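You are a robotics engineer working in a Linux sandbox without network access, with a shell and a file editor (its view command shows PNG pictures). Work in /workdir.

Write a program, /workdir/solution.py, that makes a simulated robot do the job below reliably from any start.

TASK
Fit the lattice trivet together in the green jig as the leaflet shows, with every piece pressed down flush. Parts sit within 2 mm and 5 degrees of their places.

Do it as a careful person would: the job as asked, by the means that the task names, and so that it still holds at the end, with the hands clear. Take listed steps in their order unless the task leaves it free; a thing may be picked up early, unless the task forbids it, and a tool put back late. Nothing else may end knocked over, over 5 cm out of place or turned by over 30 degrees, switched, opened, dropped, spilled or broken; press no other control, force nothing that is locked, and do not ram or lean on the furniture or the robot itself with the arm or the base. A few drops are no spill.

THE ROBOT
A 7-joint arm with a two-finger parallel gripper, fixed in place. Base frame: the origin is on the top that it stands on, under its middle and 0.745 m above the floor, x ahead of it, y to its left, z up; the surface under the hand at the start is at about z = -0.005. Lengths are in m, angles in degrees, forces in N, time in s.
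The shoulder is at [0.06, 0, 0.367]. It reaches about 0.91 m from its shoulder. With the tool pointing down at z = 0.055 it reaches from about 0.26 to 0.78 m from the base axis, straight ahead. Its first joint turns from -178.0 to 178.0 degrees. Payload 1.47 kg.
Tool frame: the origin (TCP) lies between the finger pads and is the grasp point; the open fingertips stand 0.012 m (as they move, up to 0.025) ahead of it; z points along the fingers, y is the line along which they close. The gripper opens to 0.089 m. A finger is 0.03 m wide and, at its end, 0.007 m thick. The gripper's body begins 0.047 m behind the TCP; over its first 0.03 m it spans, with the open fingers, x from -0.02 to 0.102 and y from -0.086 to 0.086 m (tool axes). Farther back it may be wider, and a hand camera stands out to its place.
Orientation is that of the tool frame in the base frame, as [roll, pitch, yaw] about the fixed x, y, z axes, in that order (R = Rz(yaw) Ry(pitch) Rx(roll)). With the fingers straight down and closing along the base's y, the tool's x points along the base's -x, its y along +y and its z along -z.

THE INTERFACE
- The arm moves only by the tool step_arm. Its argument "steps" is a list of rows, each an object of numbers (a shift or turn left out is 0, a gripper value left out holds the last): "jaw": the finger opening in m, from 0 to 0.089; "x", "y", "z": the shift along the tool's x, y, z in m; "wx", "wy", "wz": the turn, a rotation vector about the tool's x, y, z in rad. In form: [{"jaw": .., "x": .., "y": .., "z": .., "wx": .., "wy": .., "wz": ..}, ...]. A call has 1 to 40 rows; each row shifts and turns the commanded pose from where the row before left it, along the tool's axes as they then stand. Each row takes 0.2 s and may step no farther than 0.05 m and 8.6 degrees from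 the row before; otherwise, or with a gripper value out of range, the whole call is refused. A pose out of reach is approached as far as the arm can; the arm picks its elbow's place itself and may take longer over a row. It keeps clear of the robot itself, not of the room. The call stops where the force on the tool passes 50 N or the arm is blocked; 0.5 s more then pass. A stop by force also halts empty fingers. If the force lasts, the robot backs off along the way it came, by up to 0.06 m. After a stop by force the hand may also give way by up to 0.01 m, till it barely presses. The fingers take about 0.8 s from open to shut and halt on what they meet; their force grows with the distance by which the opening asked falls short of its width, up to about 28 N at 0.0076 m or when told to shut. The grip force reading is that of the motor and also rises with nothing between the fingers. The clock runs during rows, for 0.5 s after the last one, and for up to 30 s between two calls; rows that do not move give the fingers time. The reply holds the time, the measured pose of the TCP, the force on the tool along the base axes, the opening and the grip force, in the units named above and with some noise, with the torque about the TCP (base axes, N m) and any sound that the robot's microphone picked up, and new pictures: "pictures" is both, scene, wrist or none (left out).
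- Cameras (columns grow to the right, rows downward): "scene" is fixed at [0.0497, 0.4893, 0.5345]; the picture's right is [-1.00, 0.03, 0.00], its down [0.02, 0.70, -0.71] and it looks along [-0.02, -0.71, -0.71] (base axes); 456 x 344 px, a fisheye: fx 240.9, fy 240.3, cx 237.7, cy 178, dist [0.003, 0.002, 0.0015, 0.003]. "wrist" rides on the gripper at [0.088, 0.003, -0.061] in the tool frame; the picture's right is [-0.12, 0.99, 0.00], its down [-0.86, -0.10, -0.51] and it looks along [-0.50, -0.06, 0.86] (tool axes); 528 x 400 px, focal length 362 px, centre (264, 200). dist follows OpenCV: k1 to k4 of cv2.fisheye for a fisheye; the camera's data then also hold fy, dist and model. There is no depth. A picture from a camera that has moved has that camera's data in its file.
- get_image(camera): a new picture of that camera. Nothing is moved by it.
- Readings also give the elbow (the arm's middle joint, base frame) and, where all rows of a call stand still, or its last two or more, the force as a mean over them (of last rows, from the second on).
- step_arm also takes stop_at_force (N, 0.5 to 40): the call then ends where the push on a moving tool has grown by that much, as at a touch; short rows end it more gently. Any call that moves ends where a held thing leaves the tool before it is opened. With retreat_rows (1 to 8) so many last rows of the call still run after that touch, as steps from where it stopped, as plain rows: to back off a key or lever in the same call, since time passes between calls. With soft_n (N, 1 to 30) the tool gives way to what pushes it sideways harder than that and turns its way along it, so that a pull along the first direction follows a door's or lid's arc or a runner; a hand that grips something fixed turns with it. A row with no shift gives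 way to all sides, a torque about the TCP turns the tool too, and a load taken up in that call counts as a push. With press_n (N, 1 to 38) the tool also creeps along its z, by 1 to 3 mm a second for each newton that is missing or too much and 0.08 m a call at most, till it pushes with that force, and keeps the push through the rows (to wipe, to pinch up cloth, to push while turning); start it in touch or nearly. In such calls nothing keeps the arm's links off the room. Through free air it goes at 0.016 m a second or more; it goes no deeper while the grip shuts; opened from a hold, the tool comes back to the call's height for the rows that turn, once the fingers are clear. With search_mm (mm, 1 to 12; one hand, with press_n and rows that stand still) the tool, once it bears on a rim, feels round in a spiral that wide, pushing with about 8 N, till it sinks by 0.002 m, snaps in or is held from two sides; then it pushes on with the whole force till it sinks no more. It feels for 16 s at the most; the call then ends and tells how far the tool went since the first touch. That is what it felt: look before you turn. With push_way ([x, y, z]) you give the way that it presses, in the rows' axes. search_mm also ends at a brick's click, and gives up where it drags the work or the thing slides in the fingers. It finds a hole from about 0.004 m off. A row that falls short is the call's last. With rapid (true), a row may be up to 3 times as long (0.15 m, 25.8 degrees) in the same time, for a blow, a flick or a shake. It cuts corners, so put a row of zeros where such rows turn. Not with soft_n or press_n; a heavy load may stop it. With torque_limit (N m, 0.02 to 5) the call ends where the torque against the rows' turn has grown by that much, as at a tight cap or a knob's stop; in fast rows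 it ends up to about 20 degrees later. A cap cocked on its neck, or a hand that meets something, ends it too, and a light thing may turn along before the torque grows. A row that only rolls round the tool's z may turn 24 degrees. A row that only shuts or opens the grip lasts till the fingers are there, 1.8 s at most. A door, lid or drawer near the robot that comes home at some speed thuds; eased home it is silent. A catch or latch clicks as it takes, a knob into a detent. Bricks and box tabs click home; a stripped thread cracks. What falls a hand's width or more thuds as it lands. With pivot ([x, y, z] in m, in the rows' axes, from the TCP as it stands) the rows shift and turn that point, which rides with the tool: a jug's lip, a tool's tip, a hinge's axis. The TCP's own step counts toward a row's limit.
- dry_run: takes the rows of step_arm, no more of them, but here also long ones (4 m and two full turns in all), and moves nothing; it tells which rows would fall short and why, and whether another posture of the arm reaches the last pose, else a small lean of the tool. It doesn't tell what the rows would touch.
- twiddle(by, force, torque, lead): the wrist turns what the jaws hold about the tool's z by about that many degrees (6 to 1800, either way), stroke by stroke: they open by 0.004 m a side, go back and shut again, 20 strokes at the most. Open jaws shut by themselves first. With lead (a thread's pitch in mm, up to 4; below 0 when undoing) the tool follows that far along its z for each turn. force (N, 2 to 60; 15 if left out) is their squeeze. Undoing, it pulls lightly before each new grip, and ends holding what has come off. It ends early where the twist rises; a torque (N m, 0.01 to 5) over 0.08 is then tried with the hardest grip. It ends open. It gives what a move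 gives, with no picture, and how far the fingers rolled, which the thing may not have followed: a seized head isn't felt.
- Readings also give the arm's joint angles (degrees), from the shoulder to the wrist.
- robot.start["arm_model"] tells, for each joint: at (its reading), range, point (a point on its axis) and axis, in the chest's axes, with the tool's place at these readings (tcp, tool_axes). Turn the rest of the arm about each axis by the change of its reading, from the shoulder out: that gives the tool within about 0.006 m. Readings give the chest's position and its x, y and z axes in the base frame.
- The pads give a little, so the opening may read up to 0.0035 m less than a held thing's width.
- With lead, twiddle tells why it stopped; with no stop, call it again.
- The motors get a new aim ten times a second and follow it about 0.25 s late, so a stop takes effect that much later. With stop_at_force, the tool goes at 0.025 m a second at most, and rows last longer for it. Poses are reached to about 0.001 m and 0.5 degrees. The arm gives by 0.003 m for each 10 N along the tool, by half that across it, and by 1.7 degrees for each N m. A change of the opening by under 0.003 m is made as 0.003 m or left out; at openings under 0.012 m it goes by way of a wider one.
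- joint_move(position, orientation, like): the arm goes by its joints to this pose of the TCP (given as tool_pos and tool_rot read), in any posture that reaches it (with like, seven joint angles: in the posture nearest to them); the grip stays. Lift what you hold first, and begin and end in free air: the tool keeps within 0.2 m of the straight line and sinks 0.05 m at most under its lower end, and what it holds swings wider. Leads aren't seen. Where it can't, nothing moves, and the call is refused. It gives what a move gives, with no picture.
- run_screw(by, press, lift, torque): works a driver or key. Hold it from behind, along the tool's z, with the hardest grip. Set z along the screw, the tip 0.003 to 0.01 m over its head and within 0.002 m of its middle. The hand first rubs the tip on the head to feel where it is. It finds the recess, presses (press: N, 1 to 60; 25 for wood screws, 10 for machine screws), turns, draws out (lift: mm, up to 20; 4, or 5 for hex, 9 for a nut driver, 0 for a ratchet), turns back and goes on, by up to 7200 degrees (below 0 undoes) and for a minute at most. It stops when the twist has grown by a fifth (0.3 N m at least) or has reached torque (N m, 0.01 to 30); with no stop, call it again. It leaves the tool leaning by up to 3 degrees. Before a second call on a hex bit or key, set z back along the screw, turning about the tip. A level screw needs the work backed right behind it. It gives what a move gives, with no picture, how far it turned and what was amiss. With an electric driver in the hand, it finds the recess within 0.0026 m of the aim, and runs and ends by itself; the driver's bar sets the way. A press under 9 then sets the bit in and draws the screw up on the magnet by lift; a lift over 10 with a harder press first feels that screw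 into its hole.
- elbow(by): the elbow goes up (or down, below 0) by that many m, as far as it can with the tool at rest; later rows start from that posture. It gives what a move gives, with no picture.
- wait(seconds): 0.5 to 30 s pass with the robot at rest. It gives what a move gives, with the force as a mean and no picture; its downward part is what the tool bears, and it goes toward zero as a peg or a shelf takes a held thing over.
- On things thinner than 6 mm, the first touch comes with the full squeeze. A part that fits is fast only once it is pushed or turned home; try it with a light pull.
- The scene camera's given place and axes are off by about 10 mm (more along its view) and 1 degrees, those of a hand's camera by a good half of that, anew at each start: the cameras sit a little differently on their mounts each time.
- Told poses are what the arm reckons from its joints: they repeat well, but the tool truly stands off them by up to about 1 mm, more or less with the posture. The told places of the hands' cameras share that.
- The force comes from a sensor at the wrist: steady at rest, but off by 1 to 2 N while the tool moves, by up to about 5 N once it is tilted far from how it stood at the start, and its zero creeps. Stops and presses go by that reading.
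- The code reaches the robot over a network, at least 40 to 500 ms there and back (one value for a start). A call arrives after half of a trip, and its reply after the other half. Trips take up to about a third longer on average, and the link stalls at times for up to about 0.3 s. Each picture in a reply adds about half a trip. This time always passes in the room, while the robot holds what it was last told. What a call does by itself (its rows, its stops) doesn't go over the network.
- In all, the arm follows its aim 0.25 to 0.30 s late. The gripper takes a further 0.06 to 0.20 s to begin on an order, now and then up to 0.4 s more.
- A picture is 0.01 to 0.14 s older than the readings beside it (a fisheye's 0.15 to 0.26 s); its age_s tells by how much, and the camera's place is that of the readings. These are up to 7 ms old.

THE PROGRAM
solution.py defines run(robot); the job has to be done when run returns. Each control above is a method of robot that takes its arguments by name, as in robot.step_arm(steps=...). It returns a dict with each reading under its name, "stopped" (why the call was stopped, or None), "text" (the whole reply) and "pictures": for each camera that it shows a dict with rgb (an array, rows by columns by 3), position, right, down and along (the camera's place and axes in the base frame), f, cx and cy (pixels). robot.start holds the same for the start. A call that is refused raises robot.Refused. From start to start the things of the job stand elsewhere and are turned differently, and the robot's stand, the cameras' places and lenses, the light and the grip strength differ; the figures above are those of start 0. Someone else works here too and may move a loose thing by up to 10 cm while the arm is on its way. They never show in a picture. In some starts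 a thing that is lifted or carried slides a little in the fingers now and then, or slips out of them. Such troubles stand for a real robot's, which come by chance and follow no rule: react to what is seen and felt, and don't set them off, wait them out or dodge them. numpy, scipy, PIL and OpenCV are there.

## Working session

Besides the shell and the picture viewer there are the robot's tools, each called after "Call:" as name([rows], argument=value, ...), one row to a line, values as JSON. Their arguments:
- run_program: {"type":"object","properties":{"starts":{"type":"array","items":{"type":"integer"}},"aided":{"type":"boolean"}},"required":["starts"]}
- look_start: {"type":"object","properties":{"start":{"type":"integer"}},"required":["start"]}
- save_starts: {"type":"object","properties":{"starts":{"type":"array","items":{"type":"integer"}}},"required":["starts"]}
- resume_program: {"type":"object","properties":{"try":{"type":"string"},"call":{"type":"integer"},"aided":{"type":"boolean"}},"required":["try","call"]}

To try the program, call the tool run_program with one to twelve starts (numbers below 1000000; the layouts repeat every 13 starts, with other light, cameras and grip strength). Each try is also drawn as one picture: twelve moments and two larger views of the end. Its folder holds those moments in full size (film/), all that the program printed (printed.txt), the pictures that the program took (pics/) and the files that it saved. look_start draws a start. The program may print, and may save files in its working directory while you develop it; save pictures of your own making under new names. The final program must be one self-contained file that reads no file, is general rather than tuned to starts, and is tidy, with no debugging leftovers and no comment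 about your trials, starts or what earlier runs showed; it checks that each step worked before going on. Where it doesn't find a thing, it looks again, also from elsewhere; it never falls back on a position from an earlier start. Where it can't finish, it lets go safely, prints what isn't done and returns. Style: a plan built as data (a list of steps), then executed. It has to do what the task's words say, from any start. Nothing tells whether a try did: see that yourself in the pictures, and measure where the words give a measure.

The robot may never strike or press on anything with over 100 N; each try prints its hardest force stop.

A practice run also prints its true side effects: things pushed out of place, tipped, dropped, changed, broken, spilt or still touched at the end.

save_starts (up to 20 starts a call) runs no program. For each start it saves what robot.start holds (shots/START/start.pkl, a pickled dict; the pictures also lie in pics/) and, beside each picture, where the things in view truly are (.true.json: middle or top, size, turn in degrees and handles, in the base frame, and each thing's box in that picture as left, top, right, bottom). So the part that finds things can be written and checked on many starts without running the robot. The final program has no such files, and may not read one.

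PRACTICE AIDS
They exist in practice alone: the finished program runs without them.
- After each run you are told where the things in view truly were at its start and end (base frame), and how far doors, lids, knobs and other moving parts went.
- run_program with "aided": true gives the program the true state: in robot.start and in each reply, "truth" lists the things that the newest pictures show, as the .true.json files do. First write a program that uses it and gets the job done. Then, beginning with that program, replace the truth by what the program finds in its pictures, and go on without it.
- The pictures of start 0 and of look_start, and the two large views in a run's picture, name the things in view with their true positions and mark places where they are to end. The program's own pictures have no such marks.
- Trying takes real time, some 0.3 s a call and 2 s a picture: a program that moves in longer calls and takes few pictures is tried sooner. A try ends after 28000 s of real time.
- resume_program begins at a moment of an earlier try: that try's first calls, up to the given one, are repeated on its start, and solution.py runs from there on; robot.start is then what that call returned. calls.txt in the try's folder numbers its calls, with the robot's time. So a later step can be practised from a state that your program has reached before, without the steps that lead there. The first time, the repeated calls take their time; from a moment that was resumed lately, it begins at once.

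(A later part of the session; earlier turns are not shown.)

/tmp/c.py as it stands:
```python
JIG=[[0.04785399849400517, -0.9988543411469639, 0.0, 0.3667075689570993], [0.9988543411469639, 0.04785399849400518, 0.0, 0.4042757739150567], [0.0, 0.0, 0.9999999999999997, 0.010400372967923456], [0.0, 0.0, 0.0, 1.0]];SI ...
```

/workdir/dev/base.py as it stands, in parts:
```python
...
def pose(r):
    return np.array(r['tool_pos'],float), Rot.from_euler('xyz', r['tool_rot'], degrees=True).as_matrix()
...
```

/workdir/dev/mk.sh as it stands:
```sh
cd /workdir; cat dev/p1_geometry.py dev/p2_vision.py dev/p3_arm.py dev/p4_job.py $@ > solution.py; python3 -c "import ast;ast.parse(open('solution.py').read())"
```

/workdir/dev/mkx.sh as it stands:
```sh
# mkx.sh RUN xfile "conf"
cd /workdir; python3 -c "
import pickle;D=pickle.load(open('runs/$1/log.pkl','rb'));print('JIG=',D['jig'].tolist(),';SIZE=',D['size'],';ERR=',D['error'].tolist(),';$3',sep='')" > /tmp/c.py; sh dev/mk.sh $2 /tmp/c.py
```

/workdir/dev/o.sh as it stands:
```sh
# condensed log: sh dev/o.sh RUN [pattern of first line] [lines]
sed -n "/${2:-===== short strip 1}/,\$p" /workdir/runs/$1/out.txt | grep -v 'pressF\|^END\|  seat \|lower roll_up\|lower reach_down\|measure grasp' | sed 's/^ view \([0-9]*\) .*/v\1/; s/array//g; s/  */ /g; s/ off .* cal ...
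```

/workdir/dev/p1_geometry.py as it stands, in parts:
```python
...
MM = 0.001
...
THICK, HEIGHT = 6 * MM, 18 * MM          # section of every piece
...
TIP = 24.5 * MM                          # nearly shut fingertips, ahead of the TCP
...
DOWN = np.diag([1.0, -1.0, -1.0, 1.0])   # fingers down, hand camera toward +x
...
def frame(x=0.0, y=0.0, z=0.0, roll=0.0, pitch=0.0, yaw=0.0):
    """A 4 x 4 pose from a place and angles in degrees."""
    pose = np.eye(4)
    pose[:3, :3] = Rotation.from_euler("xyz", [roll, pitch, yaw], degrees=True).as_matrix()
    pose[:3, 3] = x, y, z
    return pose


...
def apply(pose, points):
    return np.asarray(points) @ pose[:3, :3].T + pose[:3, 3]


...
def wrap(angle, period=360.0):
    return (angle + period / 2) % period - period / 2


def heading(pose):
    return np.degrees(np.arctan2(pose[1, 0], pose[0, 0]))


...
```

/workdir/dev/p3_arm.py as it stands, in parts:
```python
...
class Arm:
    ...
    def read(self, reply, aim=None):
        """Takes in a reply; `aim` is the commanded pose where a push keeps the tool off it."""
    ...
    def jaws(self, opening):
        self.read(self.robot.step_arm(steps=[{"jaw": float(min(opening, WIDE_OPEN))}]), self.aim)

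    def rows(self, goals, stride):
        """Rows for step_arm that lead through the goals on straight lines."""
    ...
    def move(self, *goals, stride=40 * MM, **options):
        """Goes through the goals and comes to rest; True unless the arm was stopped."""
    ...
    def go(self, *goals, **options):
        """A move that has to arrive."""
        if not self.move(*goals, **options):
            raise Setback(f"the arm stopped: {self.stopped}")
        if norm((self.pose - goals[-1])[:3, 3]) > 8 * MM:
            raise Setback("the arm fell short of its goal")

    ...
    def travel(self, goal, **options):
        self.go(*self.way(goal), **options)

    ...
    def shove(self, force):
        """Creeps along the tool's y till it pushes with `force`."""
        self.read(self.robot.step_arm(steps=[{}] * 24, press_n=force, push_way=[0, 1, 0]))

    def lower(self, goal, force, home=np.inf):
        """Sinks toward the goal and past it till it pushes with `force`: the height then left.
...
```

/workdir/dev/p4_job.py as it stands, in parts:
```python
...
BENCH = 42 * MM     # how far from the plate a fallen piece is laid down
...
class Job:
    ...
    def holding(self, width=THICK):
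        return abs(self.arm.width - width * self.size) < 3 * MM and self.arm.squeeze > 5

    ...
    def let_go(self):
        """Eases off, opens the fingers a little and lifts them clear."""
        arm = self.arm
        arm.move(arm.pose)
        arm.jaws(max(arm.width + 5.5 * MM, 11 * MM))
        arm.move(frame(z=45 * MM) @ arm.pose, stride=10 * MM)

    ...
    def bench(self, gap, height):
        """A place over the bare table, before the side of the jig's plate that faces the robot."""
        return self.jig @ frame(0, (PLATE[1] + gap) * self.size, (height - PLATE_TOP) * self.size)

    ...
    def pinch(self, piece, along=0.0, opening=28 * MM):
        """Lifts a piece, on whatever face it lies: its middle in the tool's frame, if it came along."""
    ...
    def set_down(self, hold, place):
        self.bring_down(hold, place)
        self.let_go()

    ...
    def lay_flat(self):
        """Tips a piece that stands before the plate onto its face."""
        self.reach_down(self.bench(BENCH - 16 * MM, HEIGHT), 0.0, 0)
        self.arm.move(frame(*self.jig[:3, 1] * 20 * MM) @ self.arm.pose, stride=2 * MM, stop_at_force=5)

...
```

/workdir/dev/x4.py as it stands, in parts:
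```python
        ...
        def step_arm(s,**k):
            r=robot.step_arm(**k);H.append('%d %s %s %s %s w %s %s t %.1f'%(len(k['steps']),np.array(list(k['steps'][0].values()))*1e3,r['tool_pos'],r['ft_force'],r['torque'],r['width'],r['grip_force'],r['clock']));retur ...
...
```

View /tmp/m.png

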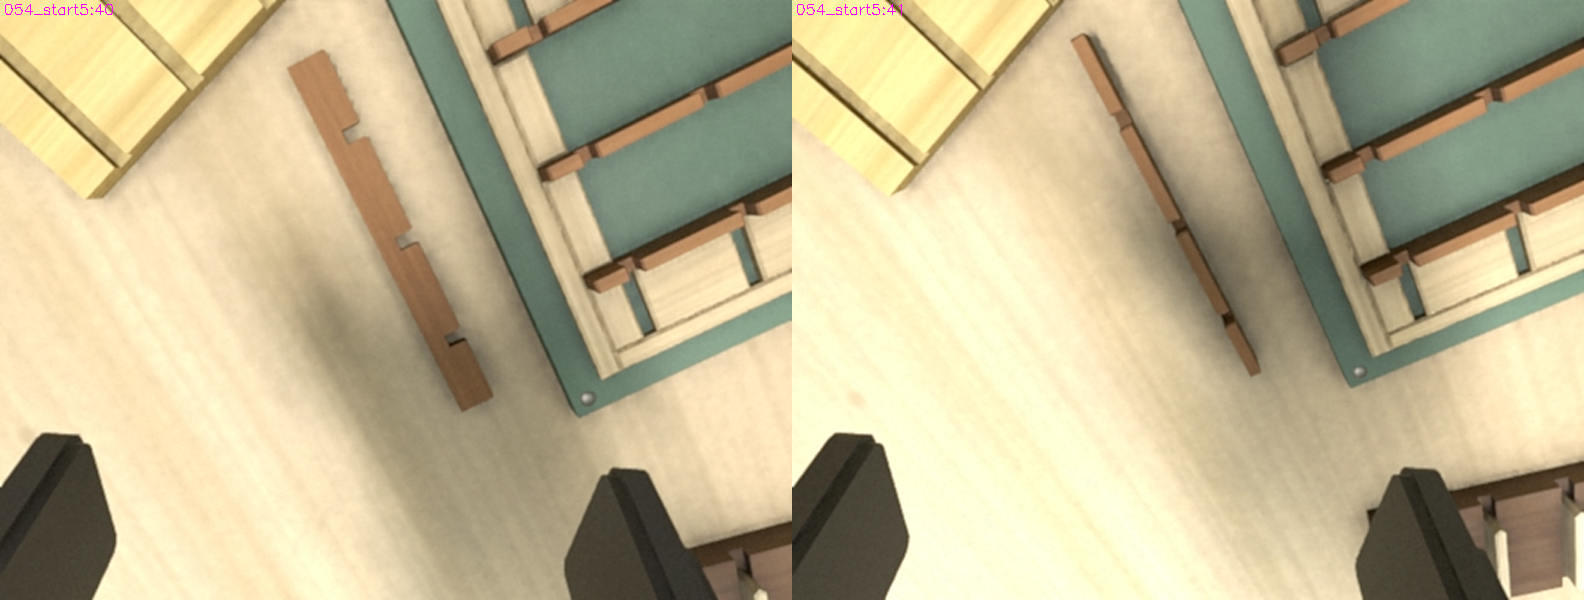

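```bash
cd /workdir; grep -l roll_up dev/x*.py; sed -n 298,326p runs/054_start5/calls.txt | cut -c1-220; grep -h "pinch .* call\|tipped\|roll_up" runs/04[3-9]*/out.txt runs/05*/out.txt | awk '/roll_up/{r=1;next} r&&/pinch/{print ($2=="False")?"F":"T", $(NF-2);r=0}' | tr '\n' ';'; for f in runs/0[45]*/out.txt; do n=$(grep -c "lower roll_up" $f); [ $n -gt 0 ] && echo $f $n $(grep -c "  side" $f) $(grep "  jig True" $f | sed 's/.*)) //' | cut -c1-5); done
```

```text
298 407.4 s step_arm
299 408.8 s step_arm
300 409.8 s step_arm
301 412.0 s step_arm
302 413.6 s step_arm
303 415.2 s step_arm
304 417.0 s joint_move
305 417.8 s step_arm
306 418.6 s step_arm
307 418.7 s get_image
308 420.3 s step_arm
309 423.1 s step_arm
310 425.4 s step_arm
311 426.2 s step_arm
312 427.0 s step_arm
313 427.8 s step_arm
314 428.6 s step_arm
315 430.0 s step_arm
316 431.4 s step_arm
317 436.8 s step_arm
318 442.6 s step_arm
319 445.8 s step_arm
320 447.2 s step_arm
321 448.4 s step_arm
322 450.2 s step_arm
323 454.6 s step_arm
324 455.4 s step_arm
325 456.8 s step_arm
326 458.0 s step_arm
T 0.006;T 0.0064;F 0.0;F 0.0;T 0.0059;T 0.006;F 0.0;F 0.0;F 0.0;T 0.006;F 0.0;T 0.006;F 0.0;F 0.0;T 0.006;T 0.006;F 0.0;F 0.0;T 0.0055;T 0.006;F 0.0;F 0.0;T 0.0055;T 0.0061;runs/041_start10/out.txt 2 2 1.022
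runs/041_start3/out.txt 1 1 0.969
runs/041_start5/out.txt 1 1 0.946
runs/045_start107/out.txt 1 1 0.971
runs/045_start115/out.txt 1 1 1.017
runs/051_start126/out.txt 3 1 0.947
runs/051_start129/out.txt 1 2 0.985
runs/051_start134/out.txt 4 2 0.955
runs/054_start121/out.txt 2 1 0.958
runs/054_start3/out.txt 4 2 0.967
runs/054_start5/out.txt 7 3 0.947
runs/054_start8/out.txt 1 1 0.978
```

```bash
cd /workdir; cat dev/x13.py; sh dev/o.sh 054_start3 "===== long strip 1" 60 | grep -v "sup 0.[0-5]. ends"
```

```text
def run(robot):
    np.set_printoptions(suppress=True,precision=1,linewidth=200)
    robot.start['pictures']=robot.get_image(camera='wrist')['pictures']
    job=Job(robot);arm=job.arm;job.jig=np.array(JIG);job.size=SIZE;arm.mount_error=np.array(ERR)
    B=job.bench(0,0);L=LENGTH['diagonal']*SIZE
    rd=arm.read
    def read(r,aim=None): rd(r,aim);arm.g=r['grip_force']
    arm.read=read
    def tr():
        T=[t for t in robot.get_image(camera='wrist')['truth'] if t['name']=='pale diagonal']
        t=min(T,key=lambda t:norm(t['centre']-job.bench(BENCH,0)[:3,3]));return apply(inv(B),t['centre'])*1e3,round(wrap(t['yaw']-heading(B),180)),t.get('tilt')
    def st(n,t=False): print(n,'w %.1f g %.0f'%(arm.width*1e3,arm.g),(inv(B)@arm.pose)[:3,3]*1e3,'Fz %.1f'%arm.force[2],tr() if t else '')
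    print(L)
    job.reach_down(job.bench(BENCH - 6 * MM, 0) @ frame(yaw=-90), 0.0, L + 14 * MM)
    arm.lower(frame(z=-6 * MM) @ arm.pose, 2);st('touch',1)
    arm.move(frame(z=3 * MM) @ arm.pose)
    arm.jaws(L+3*MM);st('near',1)
    arm.lower(frame(z=-2 * MM) @ arm.pose, 2);st('touch')
    T=arm.pose
    for h in HS:
        arm.move(frame(z=h*MM)@T)
        arm.jaws(L-SQ*MM);st('shut %s'%h,1)
        arm.move(frame(z=10*MM)@arm.pose,stride=4*MM);st(' lifted',1)
        arm.move(frame(z=h*MM)@T,stride=4*MM)
        arm.jaws(L+3*MM)
===== long strip 1 call 194
v28 v29  measure upright long [1.1 0.96 0.01 0. 0.38] sup 1.00 ends 1.00 n 124 TRUE [-0.8 1. 0.2] yaw -0 tilt 0
 measure upright long [1.49 1.12 0.03 0. 0.37] sup 1.00 ends 1.00 n 124 TRUE [-0.8 0.3 0.2] yaw -0 tilt 0
 measure upright long [ 0.14 0.01 -0.05 0. 0.37] sup 1.00 ends 1.00 n 124 TRUE [-0.6 -0.5 0.3] yaw -0 tilt 0
v30  hold [25.82 0. 18.3 ] [180. -5.9 0. ] w 0.006 27.4 call 211
v31  measure upright long [ 0.84 1.21 -0.02 0. -0.48] sup 1.00 ends 1.00 n 124 TRUE [-0.5 0.5 0.2] yaw 0 tilt 0
 measure upright long [ 0.56 0.51 0.12 0. -0.46] sup 0.97 ends 1.00 n 124 TRUE [-0.6 -0.3 0.1] yaw 0 tilt 0
 measure upright long [ 0.19 0.57 -0. 0. -0.43] sup 0.97 ends 1.00 n 124 TRUE [-0.2 -0.9 0.2] yaw 0 tilt 0
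v32 v33 v34 v35  hold [-23.51 0. 13.03] [180. -12.1 0. ] w 0.006 27.1 call 240
 INJECT 0.4038934059813336 call 241
long strip 1: the arm stopped: injected drop
 measure upright long [-3.54 -1.78 -0.01 0. 0.07] sup 0.65 ends 0.38 n 124 TRUE [ 8.5 -43. 0.3] yaw 0 tilt 0
v38 v39 v40  stray (([158.11, 5.24, 14.35]), ([-0. , 6.75, -2.52]), 'TRUE [-30.3 0.8 2.1] yaw -0 tilt 5')
 pinch (([ 0.16, -0.26, 19.25]), ([179.6 , -6.45, 0.11])) w 0.006 call 279
 lower bring_down 2 left 2.3 call 289
v41  measure upright long [-0. -0.69 0.02 0. -0.06] sup 0.77 ends 0.00 n 124 TRUE [-30.6 -0.2 0.9] yaw 0 tilt 0
 measure upright long [-0. -0.69 0.02 0. -0.08] sup 0.81 ends 0.00 n 124 TRUE [-23.6 -0.2 0.9] yaw 0 tilt 0
 measure upright long [-0. -0.71 0.02 0. -0.07] sup 0.73 ends 0.00 n 124 TRUE [-37.6 -0.2 0.9] yaw 0 tilt 0
 measure upright long [-0. -0.68 0.02 0. -0.06] sup 0.85 ends 0.00 n 124 TRUE [-16.6 -0.2 0.9] yaw 0 tilt 0
 measure upright long [-0. -0.71 0.02 0. -0.05] sup 0.69 ends 0.00 n 124 TRUE [-44.6 -0.2 0.9] yaw 0 tilt 0
 measure upright long [-0. -0.68 0.03 0. -0.07] sup 0.90 ends 0.00 n 124 TRUE [-9.6 -0.2 0.9] yaw 0 tilt 0
 measure upright long [-0. -0.71 0.02 0. -0.04] sup 0.66 ends 0.00 n 124 TRUE [-51.6 -0.2 0.9] yaw 0 tilt 0
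long strip 1: the piece isn't seen standing the right way up
 measure upright long [-3.66 -1.69 0. 0. 0.07] sup 0.63 ends 0.25 n 124 TRUE [ 8.7 -43.1 0.2] yaw 0 tilt 0
 measure upright long [-0.31 -1.69 -0.02 0. 0.06] sup 0.64 ends 0.50 n 124 TRUE [ 12.3 -43.1 0.3] yaw 0 tilt 0
 measure upright long [-4.29 -1.73 -0.04 0. 0.09] sup 0.68 ends 0.50 n 124 TRUE [ 23.3 -43.1 0.3] yaw 0 tilt 0
v44 v45 v46  stray (([-24.54, 138.86, -4.08]), ([ 0. , -0.4 , -0.13]), 'TRUE [-6.3 1.8 -3.9] yaw 0 tilt 90')
 pinch (([ 0.02, 0.14, 20.58]), ([179.2 , 0.1 , -0.03])) w 0.0176 call 344
 lower bring_down 2 left 6.6 call 351
v47  side -1
 pinch False w 0.0 call 379
 !! 398 stopped in row 1: the held thing left the tool; 
 pinch False w 0.0 call 399
 pinch (([-1.23, 1.8 , 24.45]), ([-179.7 , 0.4 , -0.15])) w 0.006 call 420
 tipped call 420
 lower bring_down 2 left 1.7 call 430
v48  measure upright long [-2.46 1.27 -0.33 -0. -0.41] sup 0.94 ends 1.00 n 124 TRUE [-0.2 0.5 1.2] yaw -0 tilt 180
 measure standing short [-0.02 0. 0. 0. 0. ] sup 0.93 ends 0.75 n 112 TRUE [ 2.9 -134.4 12.2] yaw -89 tilt 0
long strip 1: the piece isn't seen standing the right way up
v50  measure upright long [-0. -2.03 -0.04 0. 0.1 ] sup 0.63 ends 0.00 n 124 TRUE [ -2. -42.7 0.3] yaw 0 tilt 0
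 measure upright long [-2.86 -2.05 -0.02 0. 0.1 ] sup 0.67 ends 0.50 n 124 TRUE [ 7.8 -42.7 0.3] yaw 0 tilt 0
 measure upright long [-0.18 -2.05 -0.04 0. 0.09] sup 0.66 ends 0.50 n 124 TRUE [ 12.2 -42.7 0.3] yaw 0 tilt 0
 measure upright long [-3.94 -2.08 -0.04 0. 0.1 ] sup 0.67 ends 0.50 n 124 TRUE [ 22.9 -42.7 0.3] yaw 0 tilt 0
v51 v52 v53  stray (([ 1.73, 142.32, -4.13]), ([ 0. , -0.55, -0.56]), 'TRUE [-4.7 2. -3.8] yaw -0 tilt 90')
```

```bash
cd /workdir; cat > dev/x16.py <<'E'


def run(robot):
    np.set_printoptions(suppress=True,precision=1,linewidth=200)
    robot.start['pictures']=robot.get_image(camera='wrist')['pictures']
    job=Job(robot);arm=job.arm;job.jig=np.array(JIG);job.size=SIZE;arm.mount_error=np.array(ERR)
    B=job.bench(0,0);self=job
    def tr():
        T=[t for t in robot.get_image(camera='wrist')['truth'] if t['name']==NAME]
        if not T: return None
        t=min(T,key=lambda t:norm(t['centre']-job.bench(BENCH,0)[:3,3]));return apply(inv(B),t['centre'])*1e3,round(wrap(t['yaw']-heading(B),180)),t.get('tilt')
    def st(n): print(n,(inv(B)@arm.pose@frame(z=TIP))[1:3,3]*1e3,'F',(B[:3,:3].T@arm.force)[1:],*(tr() or ()))
    width, turns = HEIGHT * self.size, np.radians(np.arange(0, 89, 4))
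    inward = (width - 1.4 * MM) * (1 - np.cos(turns)) - (THICK - 1.6 * MM) * np.sin(turns)
    upward = (width - 2.4 * MM) * np.sin(turns)
    tips = self.bench(BENCH + 26 * MM, 0) @ frame(z=TIP) @ DOWN
    arm.jaws(0)
    arm.travel(frame(z=30 * MM) @ tips)
    arm.go(frame(z=4 * MM) @ tips, stride=6 * MM)
    tips = frame(z=arm.lower(tips, 2) + 0.8 * MM) @ tips
    arm.go(frame(z=3 * MM) @ tips)
    arm.go(tips);st('down')
    arm.shove(5.5);st('shoved')
    G=[arm.pose @ frame(0, y, -z) for y, z in zip(inward, upward)]
    for k in range(0,len(G),2):
        g=G[k:k+2]
        arm.read(robot.step_arm(steps=arm.rows(g,40*MM)),g[-1]);st(k*4+4)
    for k in range(3):
        g=frame(z=3*MM)@arm.aim;arm.read(robot.step_arm(steps=arm.rows([g],40*MM)),g);st('up')
E
sh dev/mkx.sh 054_start5 dev/x16.py 'NAME="long trivet strip"'
```

```text
(no output)
```

Call:
resume_program(try="054_start5", call=307, aided=true)

```text
start 5: the program ran to its end; ended at 454 s after 43 calls; force stops 0; side effects: none; picture: runs/055_start5/film.png
truly, at the start (base frame, m): short trivet strip middle [0.602, -0.087, 0.014], turned -157.0 degrees; long trivet strip middle [0.729, -0.269, 0.014], turned 3.0 degrees; short trivet strip middle [0.608, -0.132, 0.014], turned -157.0 degrees; long trivet strip middle [0.732, -0.311, 0.014], turned 3.0 degrees; short trivet strip middle [0.635, -0.165, 0.014], turned -157.0 degrees; long trivet strip middle [0.734, -0.354, 0.014], turned 3.0 degrees; pale diagonal middle [0.247, -0.259, 0.014], turned -4.0 degrees; pale diagonal middle [0.244, -0.302, 0.014], turned -4.0 degrees; pale diagonal middle [0.241, -0.344, 0.014], turned -4.0 degrees; short strip holder middle [0.618, -0.126, 0.003], turned -157.0 degrees
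truly, at the end (base frame, m): short trivet strip middle [0.449, -0.335, 0.015], turned 96.0 degrees; long trivet strip middle [0.488, -0.228, -0.002], turned 6.0 degrees; short trivet strip middle [0.499, -0.329, 0.015], turned 96.0 degrees; long trivet strip middle [0.732, -0.311, 0.014], turned 3.0 degrees; short trivet strip middle [0.548, -0.323, 0.015], turned 96.0 degrees; long trivet strip middle [0.734, -0.354, 0.014], turned 3.0 degrees; pale diagonal middle [0.247, -0.259, 0.014], turned -4.0 degrees; pale diagonal middle [0.244, -0.302, 0.014], turned -4.0 degrees; pale diagonal middle [0.241, -0.344, 0.014], turned -4.0 degrees; short strip holder middle [0.618, -0.126, 0.003], turned -156.0 degrees; long strip holder middle [0.732, -0.311, 0.003], turned -177.0 degrees; diagonal holder middle [0.243, -0.323, 0.003], turned 176.0 degrees; leaflet middle [0.426, -0.55, 0.126], turned -177.0 degrees
down [64.4  0.4] F [-0.6  0.2] [-0.2 39.5  2.3] -1 90
shoved [23.9  0.1] F [5.5 2.9] [0.2 9.3 2.3] -1 90
4 [24.   0.1] F [4.9 0.4] [0.2 9.3 2.3] -1 90
12 [24.1  1.9] F [ 4.9 -0.5] [ 0.3 10.3  3.3] -1 84
20 [24.1  4.1] F [5.  0.2] [ 0.3 10.3  4.3] -1 77
28 [23.7  6.7] F [5.  0.8] [ 0.3 10.3  6.3] -1 68
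36 [23.2  8.7] F [5.2 1.7] [ 0.3 10.3  7.3] -1 61
44 [23.4  9.7] F [7.  2.7] [ 0.3 10.3  7.3] -1 57
52 [16.6 11.4] F [-0.2  0.2] [ 0.4 11.3  2.3] -1 90
60 [14.8 12.8] F [-0.5  0.1] [ 0.4 11.3  2.3] -1 90
68 [13.4 13.9] F [-0.2  0.3] [ 0.4 11.3  2.3] -1 90
76 [10.9 15.2] F [-0.3  0.2] [ 0.4 11.3  2.3] -1 90
84 [ 9.4 15.2] F [-0.2  0.1] [ 0.4 11.3  2.3] -1 90
92 [ 8.7 14.9] F [-0.4  0.2] [ 0.4 11.3  2.3] -1 90
up [ 8.8 18.3] F [-0.5 -0.1] [ 0.4 11.3  2.3] -1 90
up [ 8.8 21. ] F [-0.4  0.1] [ 0.4 11.3  2.3] -1 90
up [ 8.9 23.8] F [-0.3  0.1] [ 0.4 11.3  2.3] -1 90
```

```bash
cd /workdir; cat > dev/x17.py <<'E'


def run(robot):
    np.set_printoptions(suppress=True,precision=1,linewidth=200)
    robot.start['pictures']=robot.get_image(camera='wrist')['pictures']
    job=Job(robot);arm=job.arm;job.jig=np.array(JIG);job.size=SIZE;arm.mount_error=np.array(ERR)
    B=job.bench(0,0);self=job
    def tr():
        T=[t for t in robot.get_image(camera='wrist')['truth'] if t['name']==NAME]
        if not T: return None
        t=min(T,key=lambda t:norm(t['centre']-job.bench(BENCH,0)[:3,3]));return apply(inv(B),t['centre'])[1:]*1e3,t.get('tilt')
    def st(n): print(n,(inv(B)@arm.pose@frame(z=TIP))[1:3,3]*1e3,'F',(B[:3,:3].T@(arm.force-free))[1:],*(tr() or ()))
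    for H0,F0,VERB in TRIALS:
        tips = self.bench(BENCH + 26 * MM, 0) @ frame(z=TIP) @ DOWN
        arm.jaws(0)
        arm.travel(frame(z=30 * MM) @ tips)
        arm.go(frame(z=4 * MM) @ tips, stride=6 * MM)
        tips = frame(z=arm.lower(tips, 2) + H0 * MM) @ tips
        arm.go(frame(z=3 * MM) @ tips)
        arm.go(tips);free=arm.force
        arm.shove(5.5);st('shoved %s %s'%(H0,F0))
        out=self.jig[:3,1];up=np.array([0,0,1.])
        pivot=arm.pose[:3,3]-out*(HEIGHT-THICK/2)*SIZE
        for k in range(30):
            r=arm.pose[:3,3]-pivot;a=np.arctan2(r[2],r@out)
            if a>np.radians(86): break
            rad=out*np.cos(a)+up*np.sin(a);tan=up*np.cos(a)-out*np.sin(a)
            g=frame(*(1.3*tan+np.clip(0.3*((arm.force-free)@rad-F0),-1,1)*rad)*MM)@arm.aim
            arm.read(robot.step_arm(steps=arm.rows([g],40*MM)),g)
            if VERB and k%VERB==0: st(' %.0f'%np.degrees(a))
        st('end')
        arm.move(frame(z=30 * MM) @ arm.pose, stride=3 * MM);st('up')
        hold = self.pinch(self.bench(THICK / 2, 13 * MM), opening=18 * MM)
        if self.holding():
            self.set_down(hold @ frame(z=-4 * MM), self.bench(BENCH, HEIGHT / 2));self.lay_flat();self.let_go()
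E
sh dev/mkx.sh 054_start5 dev/x17.py 'NAME="long trivet strip";TRIALS=[(2.5,3.5,2),(0.8,3.5,2)]'
```

```text
(no output)
```

Call:
resume_program(try="054_start5", call=307, aided=true)

```text
start 5: the program ran to its end; ended at 553 s after 117 calls; force stops 0; side effects: none; picture: runs/056_start5/film.png
truly, at the start (base frame, m): short trivet strip middle [0.602, -0.087, 0.014], turned -157.0 degrees; long trivet strip middle [0.729, -0.269, 0.014], turned 3.0 degrees; short trivet strip middle [0.608, -0.132, 0.014], turned -157.0 degrees; long trivet strip middle [0.732, -0.311, 0.014], turned 3.0 degrees; short trivet strip middle [0.635, -0.165, 0.014], turned -157.0 degrees; long trivet strip middle [0.734, -0.354, 0.014], turned 3.0 degrees; pale diagonal middle [0.247, -0.259, 0.014], turned -4.0 degrees; pale diagonal middle [0.244, -0.302, 0.014], turned -4.0 degrees; pale diagonal middle [0.241, -0.344, 0.014], turned -4.0 degrees; short strip holder middle [0.618, -0.126, 0.003], turned -157.0 degrees
truly, at the end (base frame, m): short trivet strip middle [0.449, -0.335, 0.015], turned 96.0 degrees; long trivet strip middle [0.488, -0.229, -0.002], turned 6.0 degrees; short trivet strip middle [0.499, -0.329, 0.015], turned 96.0 degrees; long trivet strip middle [0.732, -0.311, 0.014], turned 3.0 degrees; short trivet strip middle [0.548, -0.323, 0.015], turned 96.0 degrees; long trivet strip middle [0.734, -0.354, 0.014], turned 3.0 degrees; pale diagonal middle [0.247, -0.259, 0.014], turned -4.0 degrees; pale diagonal middle [0.244, -0.302, 0.014], turned -4.0 degrees; pale diagonal middle [0.241, -0.344, 0.014], turned -4.0 degrees; short strip holder middle [0.618, -0.126, 0.003], turned -156.0 degrees; long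 strip holder middle [0.732, -0.311, 0.003], turned -177.0 degrees; diagonal holder middle [0.243, -0.323, 0.003], turned 176.0 degrees; leaflet middle [0.426, -0.55, 0.126], turned -177.0 degrees
shoved 2.5 3.5 [24.2  1.7] F [6.1 0. ] [9.3 2.3] 90
 0 [23.9  2.5] F [ 5.  -0.7] [10.3  3.3] 88
 11 [23.6  6.1] F [4.8 0.4] [10.3  5.3] 75
 21 [23.   8.7] F [4.2 0.8] [10.3  6.3] 67
 34 [22.  11.6] F [3.9 2. ] [10.3  7.3] 56
 47 [19.5 14.3] F [3.7 3.2] [9.3 8.3] 41
 58 [15.7 16.2] F [1.1 1.8] [7.3 8.3] 26
 70 [12.9 17.1] F [0.5 1.9] [6.3 8.3] 15
 84 [ 9.2 17.1] F [-0.2  3.1] [4.3 8.3] 2
end [ 9.2 17.1] F [-0.2  3.1] [4.3 8.3] 2
up [ 4.3 48.2] F [ 0.1 -0.1] [4.3 8.3] 0
shoved 0.8 3.5 [23.9  0.2] F [6. 0.] [10.3  2.3] 90
 0 [23.9  0.7] F [ 5.9 -0.9] [10.3  3.3] 88
 8 [24.1  3.2] F [ 4.9 -0.3] [10.3  4.3] 80
 19 [23.7  7.1] F [4.3 0.4] [10.3  6.3] 67
 27 [23.6  9. ] F [5.2 1.5] [10.3  6.3] 59
 48 [18.7 11.2] F [ 0.3 -0.2] [10.3  2.3] 90
 58 [15.7 11.1] F [ 0.2 -0.1] [10.3  2.3] 90
 68 [12.4 10.9] F [ 0.3 -0.2] [10.3  2.3] 90
 85 [9.4 9.7] F [0.  0.2] [10.3  2.3] 90
end [9.4 9.7] F [0.  0.2] [10.3  2.3] 90
up [ 5.3 40. ] F [0.2 0. ] [10.3  2.3] 90
```

```bash
cd /workdir; sh dev/mkx.sh 054_start5 dev/x17.py 'NAME="long trivet strip";TRIALS=[(h,3.5,0) for h in (3.2,3.8,4.4,2.8,2.0,5.0,1.5,5.6)]'
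```

```text
(no output)
```

Call:
resume_program(try="054_start5", call=307, aided=true)

```text
start 5: the program ran to its end; ended at 862 s after 339 calls; force stops 0; side effects: none; picture: runs/057_start5/film.png
truly, at the start (base frame, m): short trivet strip middle [0.602, -0.087, 0.014], turned -157.0 degrees; long trivet strip middle [0.729, -0.269, 0.014], turned 3.0 degrees; short trivet strip middle [0.608, -0.132, 0.014], turned -157.0 degrees; long trivet strip middle [0.732, -0.311, 0.014], turned 3.0 degrees; short trivet strip middle [0.635, -0.165, 0.014], turned -157.0 degrees; long trivet strip middle [0.734, -0.354, 0.014], turned 3.0 degrees; pale diagonal middle [0.247, -0.259, 0.014], turned -4.0 degrees; pale diagonal middle [0.244, -0.302, 0.014], turned -4.0 degrees; pale diagonal middle [0.241, -0.344, 0.014], turned -4.0 degrees; short strip holder middle [0.618, -0.126, 0.003], turned -157.0 degrees
truly, at the end (base frame, m): short trivet strip middle [0.449, -0.335, 0.015], turned 96.0 degrees; long trivet strip middle [0.489, -0.21, -0.002], turned 7.0 degrees; short trivet strip middle [0.499, -0.329, 0.015], turned 96.0 degrees; long trivet strip middle [0.732, -0.311, 0.014], turned 3.0 degrees; short trivet strip middle [0.548, -0.323, 0.015], turned 96.0 degrees; long trivet strip middle [0.734, -0.354, 0.014], turned 3.0 degrees; pale diagonal middle [0.247, -0.259, 0.014], turned -4.0 degrees; pale diagonal middle [0.244, -0.302, 0.014], turned -4.0 degrees; pale diagonal middle [0.241, -0.344, 0.014], turned -4.0 degrees; short strip holder middle [0.618, -0.126, 0.003], turned -156.0 degrees; long strip holder middle [0.732, -0.311, 0.003], turned -177.0 degrees; diagonal holder middle [0.243, -0.323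, 0.003], turned 176.0 degrees; leaflet middle [0.426, -0.55, 0.126], turned -177.0 degrees
shoved 3.2 3.5 [23.8  2.9] F [6.  2.5] [9.4 2.3] 90
end [8.1 9.4] F [ 0.2 -0.3] [11.4  2.3] 90
up [ 2.8 39.4] F [-0.2 -0.1] [11.4  2.3] 90
shoved 3.8 3.5 [23.  4.] F [5.9 2.5] [9.4 2.3] 90
end [ 8.2 11.1] F [-0.  -0.1] [10.3  2.3] 90
up [ 3.8 40.6] F [0.1 0.3] [10.3  2.3] 90
shoved 4.4 3.5 [8.9 5.7] F [1.9 3.4] [10.3  2.3] 90
end [-5.7 11.8] F [-0.1 -0.1] [10.3  2.3] 90
up [-6.5 40.8] F [-0.2  0.2] [10.3  2.3] 90
shoved 2.8 3.5 [23.8  2.3] F [6.1 2.5] [10.3  2.3] 90
end [10.  11.6] F [ 0.2 -0.1] [11.3  2.3] 90
up [ 5.5 41.9] F [ 0.2 -0.2] [11.3  2.3] 90
shoved 2.0 3.5 [23.6  2.3] F [5.7 2.1] [10.2  2.3] 90
end [ 9.3 17.1] F [1.  3.6] [4.2 8.3] 0
up [ 5.1 46.9] F [-0.  -0.1] [4.2 8.3] 0
shoved 5.0 3.5 [7.3 5.2] F [6.5 2. ] [27.3  2.3] 90
end [-6.8 12.5] F [-0.1 -0.5] [27.3  2.3] 90
up [-11.6  42.5] F [-0.1 -0.2] [27.3  2.3] 90
shoved 1.5 3.5 [23.9  1.4] F [5.2 1.8] [10.2  2.3] 90
end [ 9.9 17.3] F [0.1 3.5] [5.  8.3] 9
up [ 6.1 47.2] F [-0.2 -0.8] [4.  8.3] 0
shoved 5.6 3.5 [7.3 5.6] F [6.4 2.3] [29.   2.3] 90
end [-7.  12.1] F [-0.2 -0.2] [29.   2.3] 90
up [-10.7  42.7] F [-0.4 -0.2] [29.   2.3] 90
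```

```bash
cd /workdir; for f in runs/0[2-5]*/out.txt; do if grep -q "left the tool" $f; then echo $f $(grep -c INJECT $f); awk '/^=====/{s=$2" "$3" "$4} /  hold /{h++;c=$NF} /  pinch \(/{h++;c=$NF" pinch"} /left the tool/{print "   ",s,"grasp#"h,"at",c,"->",$2,$5,$6}' $f; fi; done 2>/dev/null | head -90
```

```text
runs/026_start7/out.txt 0
    short strip 2 grasp#2 at 88 -> 90 row 15:
    short strip 2 grasp#2 at 88 -> strip arm stopped:
runs/027_start0/out.txt 3
    short strip 2 grasp#3 at 233 -> 277 row 1:
    short strip 2 grasp#3 at 233 -> 317 row 1:
runs/027_start7/out.txt 1
    short strip 1 grasp#1 at 46 -> 47 row 6:
    short strip 1 grasp#1 at 46 -> strip arm stopped:
    short strip 1 grasp#2 at 114 -> 158 row 18:
    short strip 1 grasp#2 at 114 -> strip arm stopped:
runs/027_start8/out.txt 1
    short strip 1 grasp#1 at 46 -> 87 row 4:
    short strip 1 grasp#1 at 46 -> strip arm stopped:
    short strip 1 grasp#1 at 46 -> 107 row 1:
    short strip 1 grasp#1 at 46 -> strip arm stopped:
runs/033_start1/out.txt 4
    long strip 2 grasp#7 at 371 -> 373 row 11:
    diagonal 1 call grasp#10 at 534 -> 717 row 3:
runs/033_start4/out.txt 3
    short strip 2 grasp#2 at 89 -> 91 row 8:
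    short strip 2 grasp#2 at 89 -> strip arm stopped:
runs/033_start9/out.txt 3
    long strip 3 grasp#8 at 415 -> 503 row 3:
runs/041_start10/out.txt 2
    long strip 2 grasp#11 at 399 -> 443 row 3:
runs/041_start4/out.txt 1
    short strip 3 grasp#5 at 202 -> 203 row 6:
    short strip 3 grasp#5 at 202 -> strip arm stopped:
runs/041_start5/out.txt 5
    diagonal 3 call grasp#19 at 907 -> 1013 row 1:
    diagonal 3 call grasp#19 at 907 -> 1019 row 1:
    diagonal 3 call grasp#19 at 907 -> 1028 row 3:
runs/041_start8/out.txt 5
    diagonal 3 call grasp#18 at 898 pinch -> 918 row 1:
    diagonal 3 call grasp#20 at 1078 pinch -> 1096 row 1:
    diagonal 3 call grasp#21 at 1124 pinch -> 1146 row 3:
    diagonal 3 call grasp#21 at 1124 pinch -> 3: stopped: stopped
runs/045_start107/out.txt 0
    short strip 2 grasp#2 at 103 -> 105 row 14:
    short strip 2 grasp#2 at 103 -> strip arm stopped:
    short strip 3 grasp#8 at 285 -> 287 row 8:
    short strip 3 grasp#8 at 285 -> strip arm stopped:
runs/045_start115/out.txt 0
    long strip 2 grasp#6 at 293 -> 295 row 6:
    long strip 2 grasp#6 at 293 -> strip arm stopped:
runs/051_start126/out.txt 0
    short strip 3 grasp#3 at 165 -> 167 row 5:
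    short strip 3 grasp#3 at 165 -> strip arm stopped:
runs/051_start129/out.txt 0
    short strip 3 grasp#3 at 170 -> 172 row 8:
    short strip 3 grasp#3 at 170 -> strip arm stopped:
    short strip 3 grasp#5 at 237 pinch -> 238 row 4:
    short strip 3 grasp#5 at 237 pinch -> strip arm stopped:
    short strip 3 grasp#10 at 371 -> 373 row 5:
    short strip 3 grasp#10 at 371 -> strip arm stopped:
runs/051_start134/out.txt 0
    short strip 2 grasp#2 at 119 -> 121 row 19:
    short strip 2 grasp#2 at 119 -> strip arm stopped:
    long strip 3 grasp#8 at 632 -> 634 row 8:
    long strip 3 grasp#8 at 632 -> strip arm stopped:
    long strip 3 grasp#8 at 632 -> 689 row 3:
    long strip 3 grasp#9 at 747 pinch -> 781 row 5:
    long strip 3 grasp#9 at 747 pinch -> 799 row 4:
runs/054_start10/out.txt 3
    diagonal 2 call grasp#11 at 556 -> 592 row 4:
    diagonal 2 call grasp#12 at 603 pinch -> 630 row 1:
runs/054_start121/out.txt 3
    diagonal 3 call grasp#17 at 1152 pinch -> 1321 row 3:
    diagonal 3 call grasp#17 at 1152 pinch -> 1331 row 3:
    diagonal 3 call grasp#17 at 1152 pinch -> 1339 row 3:
    diagonal 3 call grasp#17 at 1152 pinch -> 1350 row 3:
    diagonal 3 call grasp#18 at 1416 pinch -> 1446 row 3:
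    diagonal 3 call grasp#18 at 1416 pinch -> 3: stopped: stopped
runs/054_start3/out.txt 3
    long strip 1 grasp#7 at 344 pinch -> 398 row 1:
runs/054_start8/out.txt 3
    diagonal 3 call grasp#19 at 1119 pinch -> 1129 row 1:
    diagonal 3 call grasp#19 at 1119 pinch -> 3: didn't sink:
    diagonal 3 call grasp#20 at 1165 pinch -> 1196 row 4:
    diagonal 3 call grasp#20 at 1165 pinch -> 3: stopped: stopped
```

```bash
cd /workdir; python3 - <<'E'
s=open('dev/x17.py').read()
s=s.replace("arm.shove(5.5);st('shoved %s %s'%(H0,F0))","arm.shove(max(F0,4.0));z0=(inv(B)@arm.pose@frame(z=TIP))[2,3]*1e3;lost=None")
s=s.replace("            if VERB and","            if lost is None and norm(arm.force-free)<0.9: lost=round((inv(B)@arm.pose@frame(z=TIP))[2,3]*1e3)\n            if VERB and")
s=s.replace("        st('end')\n","").replace(";st('up')",";print(H0,F0,'z %.1f'%z0,'lost',lost,*tr())")
open('dev/x17.py','w').write(s)
E
sh dev/mkx.sh 054_start5 dev/x17.py 'NAME="long trivet strip";TRIALS=[(h,f,0) for h in (1.7,2.1,1.3,2.5,0.9,2.9) for f in (2.0,4.0,7.0,10.0)]'
```

```text
(no output)
```

Call:
resume_program(try="054_start5", call=307, aided=true)

```text
start 5: the program ran to its end; ended at 1982 s after 1133 calls; force stops 1, the hardest at 50 N; side effects: none; picture: runs/058_start5/film.png
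truly, at the start (base frame, m): short trivet strip middle [0.602, -0.087, 0.014], turned -157.0 degrees; long trivet strip middle [0.729, -0.269, 0.014], turned 3.0 degrees; short trivet strip middle [0.608, -0.132, 0.014], turned -157.0 degrees; long trivet strip middle [0.732, -0.311, 0.014], turned 3.0 degrees; short trivet strip middle [0.635, -0.165, 0.014], turned -157.0 degrees; long trivet strip middle [0.734, -0.354, 0.014], turned 3.0 degrees; pale diagonal middle [0.247, -0.259, 0.014], turned -4.0 degrees; pale diagonal middle [0.244, -0.302, 0.014], turned -4.0 degrees; pale diagonal middle [0.241, -0.344, 0.014], turned -4.0 degrees; short strip holder middle [0.618, -0.126, 0.003], turned -157.0 degrees
truly, at the end (base frame, m): short trivet strip middle [0.449, -0.335, 0.015], turned 96.0 degrees; long trivet strip middle [0.493, -0.181, -0.002], turned 7.0 degrees; short trivet strip middle [0.499, -0.329, 0.015], turned 96.0 degrees; long trivet strip middle [0.732, -0.311, 0.014], turned 3.0 degrees; short trivet strip middle [0.548, -0.323, 0.015], turned 96.0 degrees; long trivet strip middle [0.734, -0.354, 0.014], turned 3.0 degrees; pale diagonal middle [0.247, -0.259, 0.014], turned -4.0 degrees; pale diagonal middle [0.244, -0.302, 0.014], turned -4.0 degrees; pale diagonal middle [0.241, -0.344, 0.014], turned -4.0 degrees; short strip holder middle [0.619, -0.126, 0.003], turned -156.0 degrees; long strip holder middle [0.732, -0.311, 0.003], turned -177.0 degrees; diagonal holder middle [0.243, -0.323, 0.003], turned 176.0 degrees; leaflet middle [0.426, -0.55, 0.126], turned -177.0 degrees
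1.7 2.0 z 0.8 lost 11 [10.3  2.3] 90
1.7 4.0 z 1.8 lost None [4.2 8.3] 0
1.7 7.0 z 1.9 lost None [4.  8.3] 0
1.7 10.0 z 1.4 lost None [4.  8.3] 0
2.1 2.0 z 1.8 lost 10 [10.9  2.3] 90
2.1 4.0 z 1.9 lost None [3.7 8.3] 0
2.1 7.0 z 2.3 lost None [4.6 8.3] 0
2.1 10.0 z 2.4 lost None [4.4 8.3] 0
1.3 2.0 z 1.3 lost 17 [4.2 8.3] 0
1.3 4.0 z 1.2 lost None [4.2 8.3] 0
1.3 7.0 z 1.1 lost None [4.1 8.3] 0
1.3 10.0 z 1.0 lost 17 [16.8  2.3] 90
2.5 2.0 z 1.7 lost 13 [12.7  2.3] 90
2.5 4.0 z 2.0 lost 12 [17.5  2.3] 90
2.5 7.0 z 2.9 lost 12 [9.5 2.3] 90
2.5 10.0 z 2.4 lost None [4.4 8.3] 0
0.9 2.0 z 0.2 lost 11 [10.8  2.3] 90
0.9 4.0 z 0.1 lost None [3.8 8.3] 0
0.9 7.0 z 0.8 lost None [6.5 8.3] 37
0.9 10.0 z 0.6 lost None [3.8 8.3] 0
2.9 2.0 z 8.0 lost 9 [56.2  2.3] 90
2.9 4.0 z 8.0 lost 10 [56.1  2.3] 90
2.9 7.0 z 8.7 lost 14 [56.2  2.3] 90
2.9 10.0 z 7.9 lost 15 [57.3  2.3] 90
```

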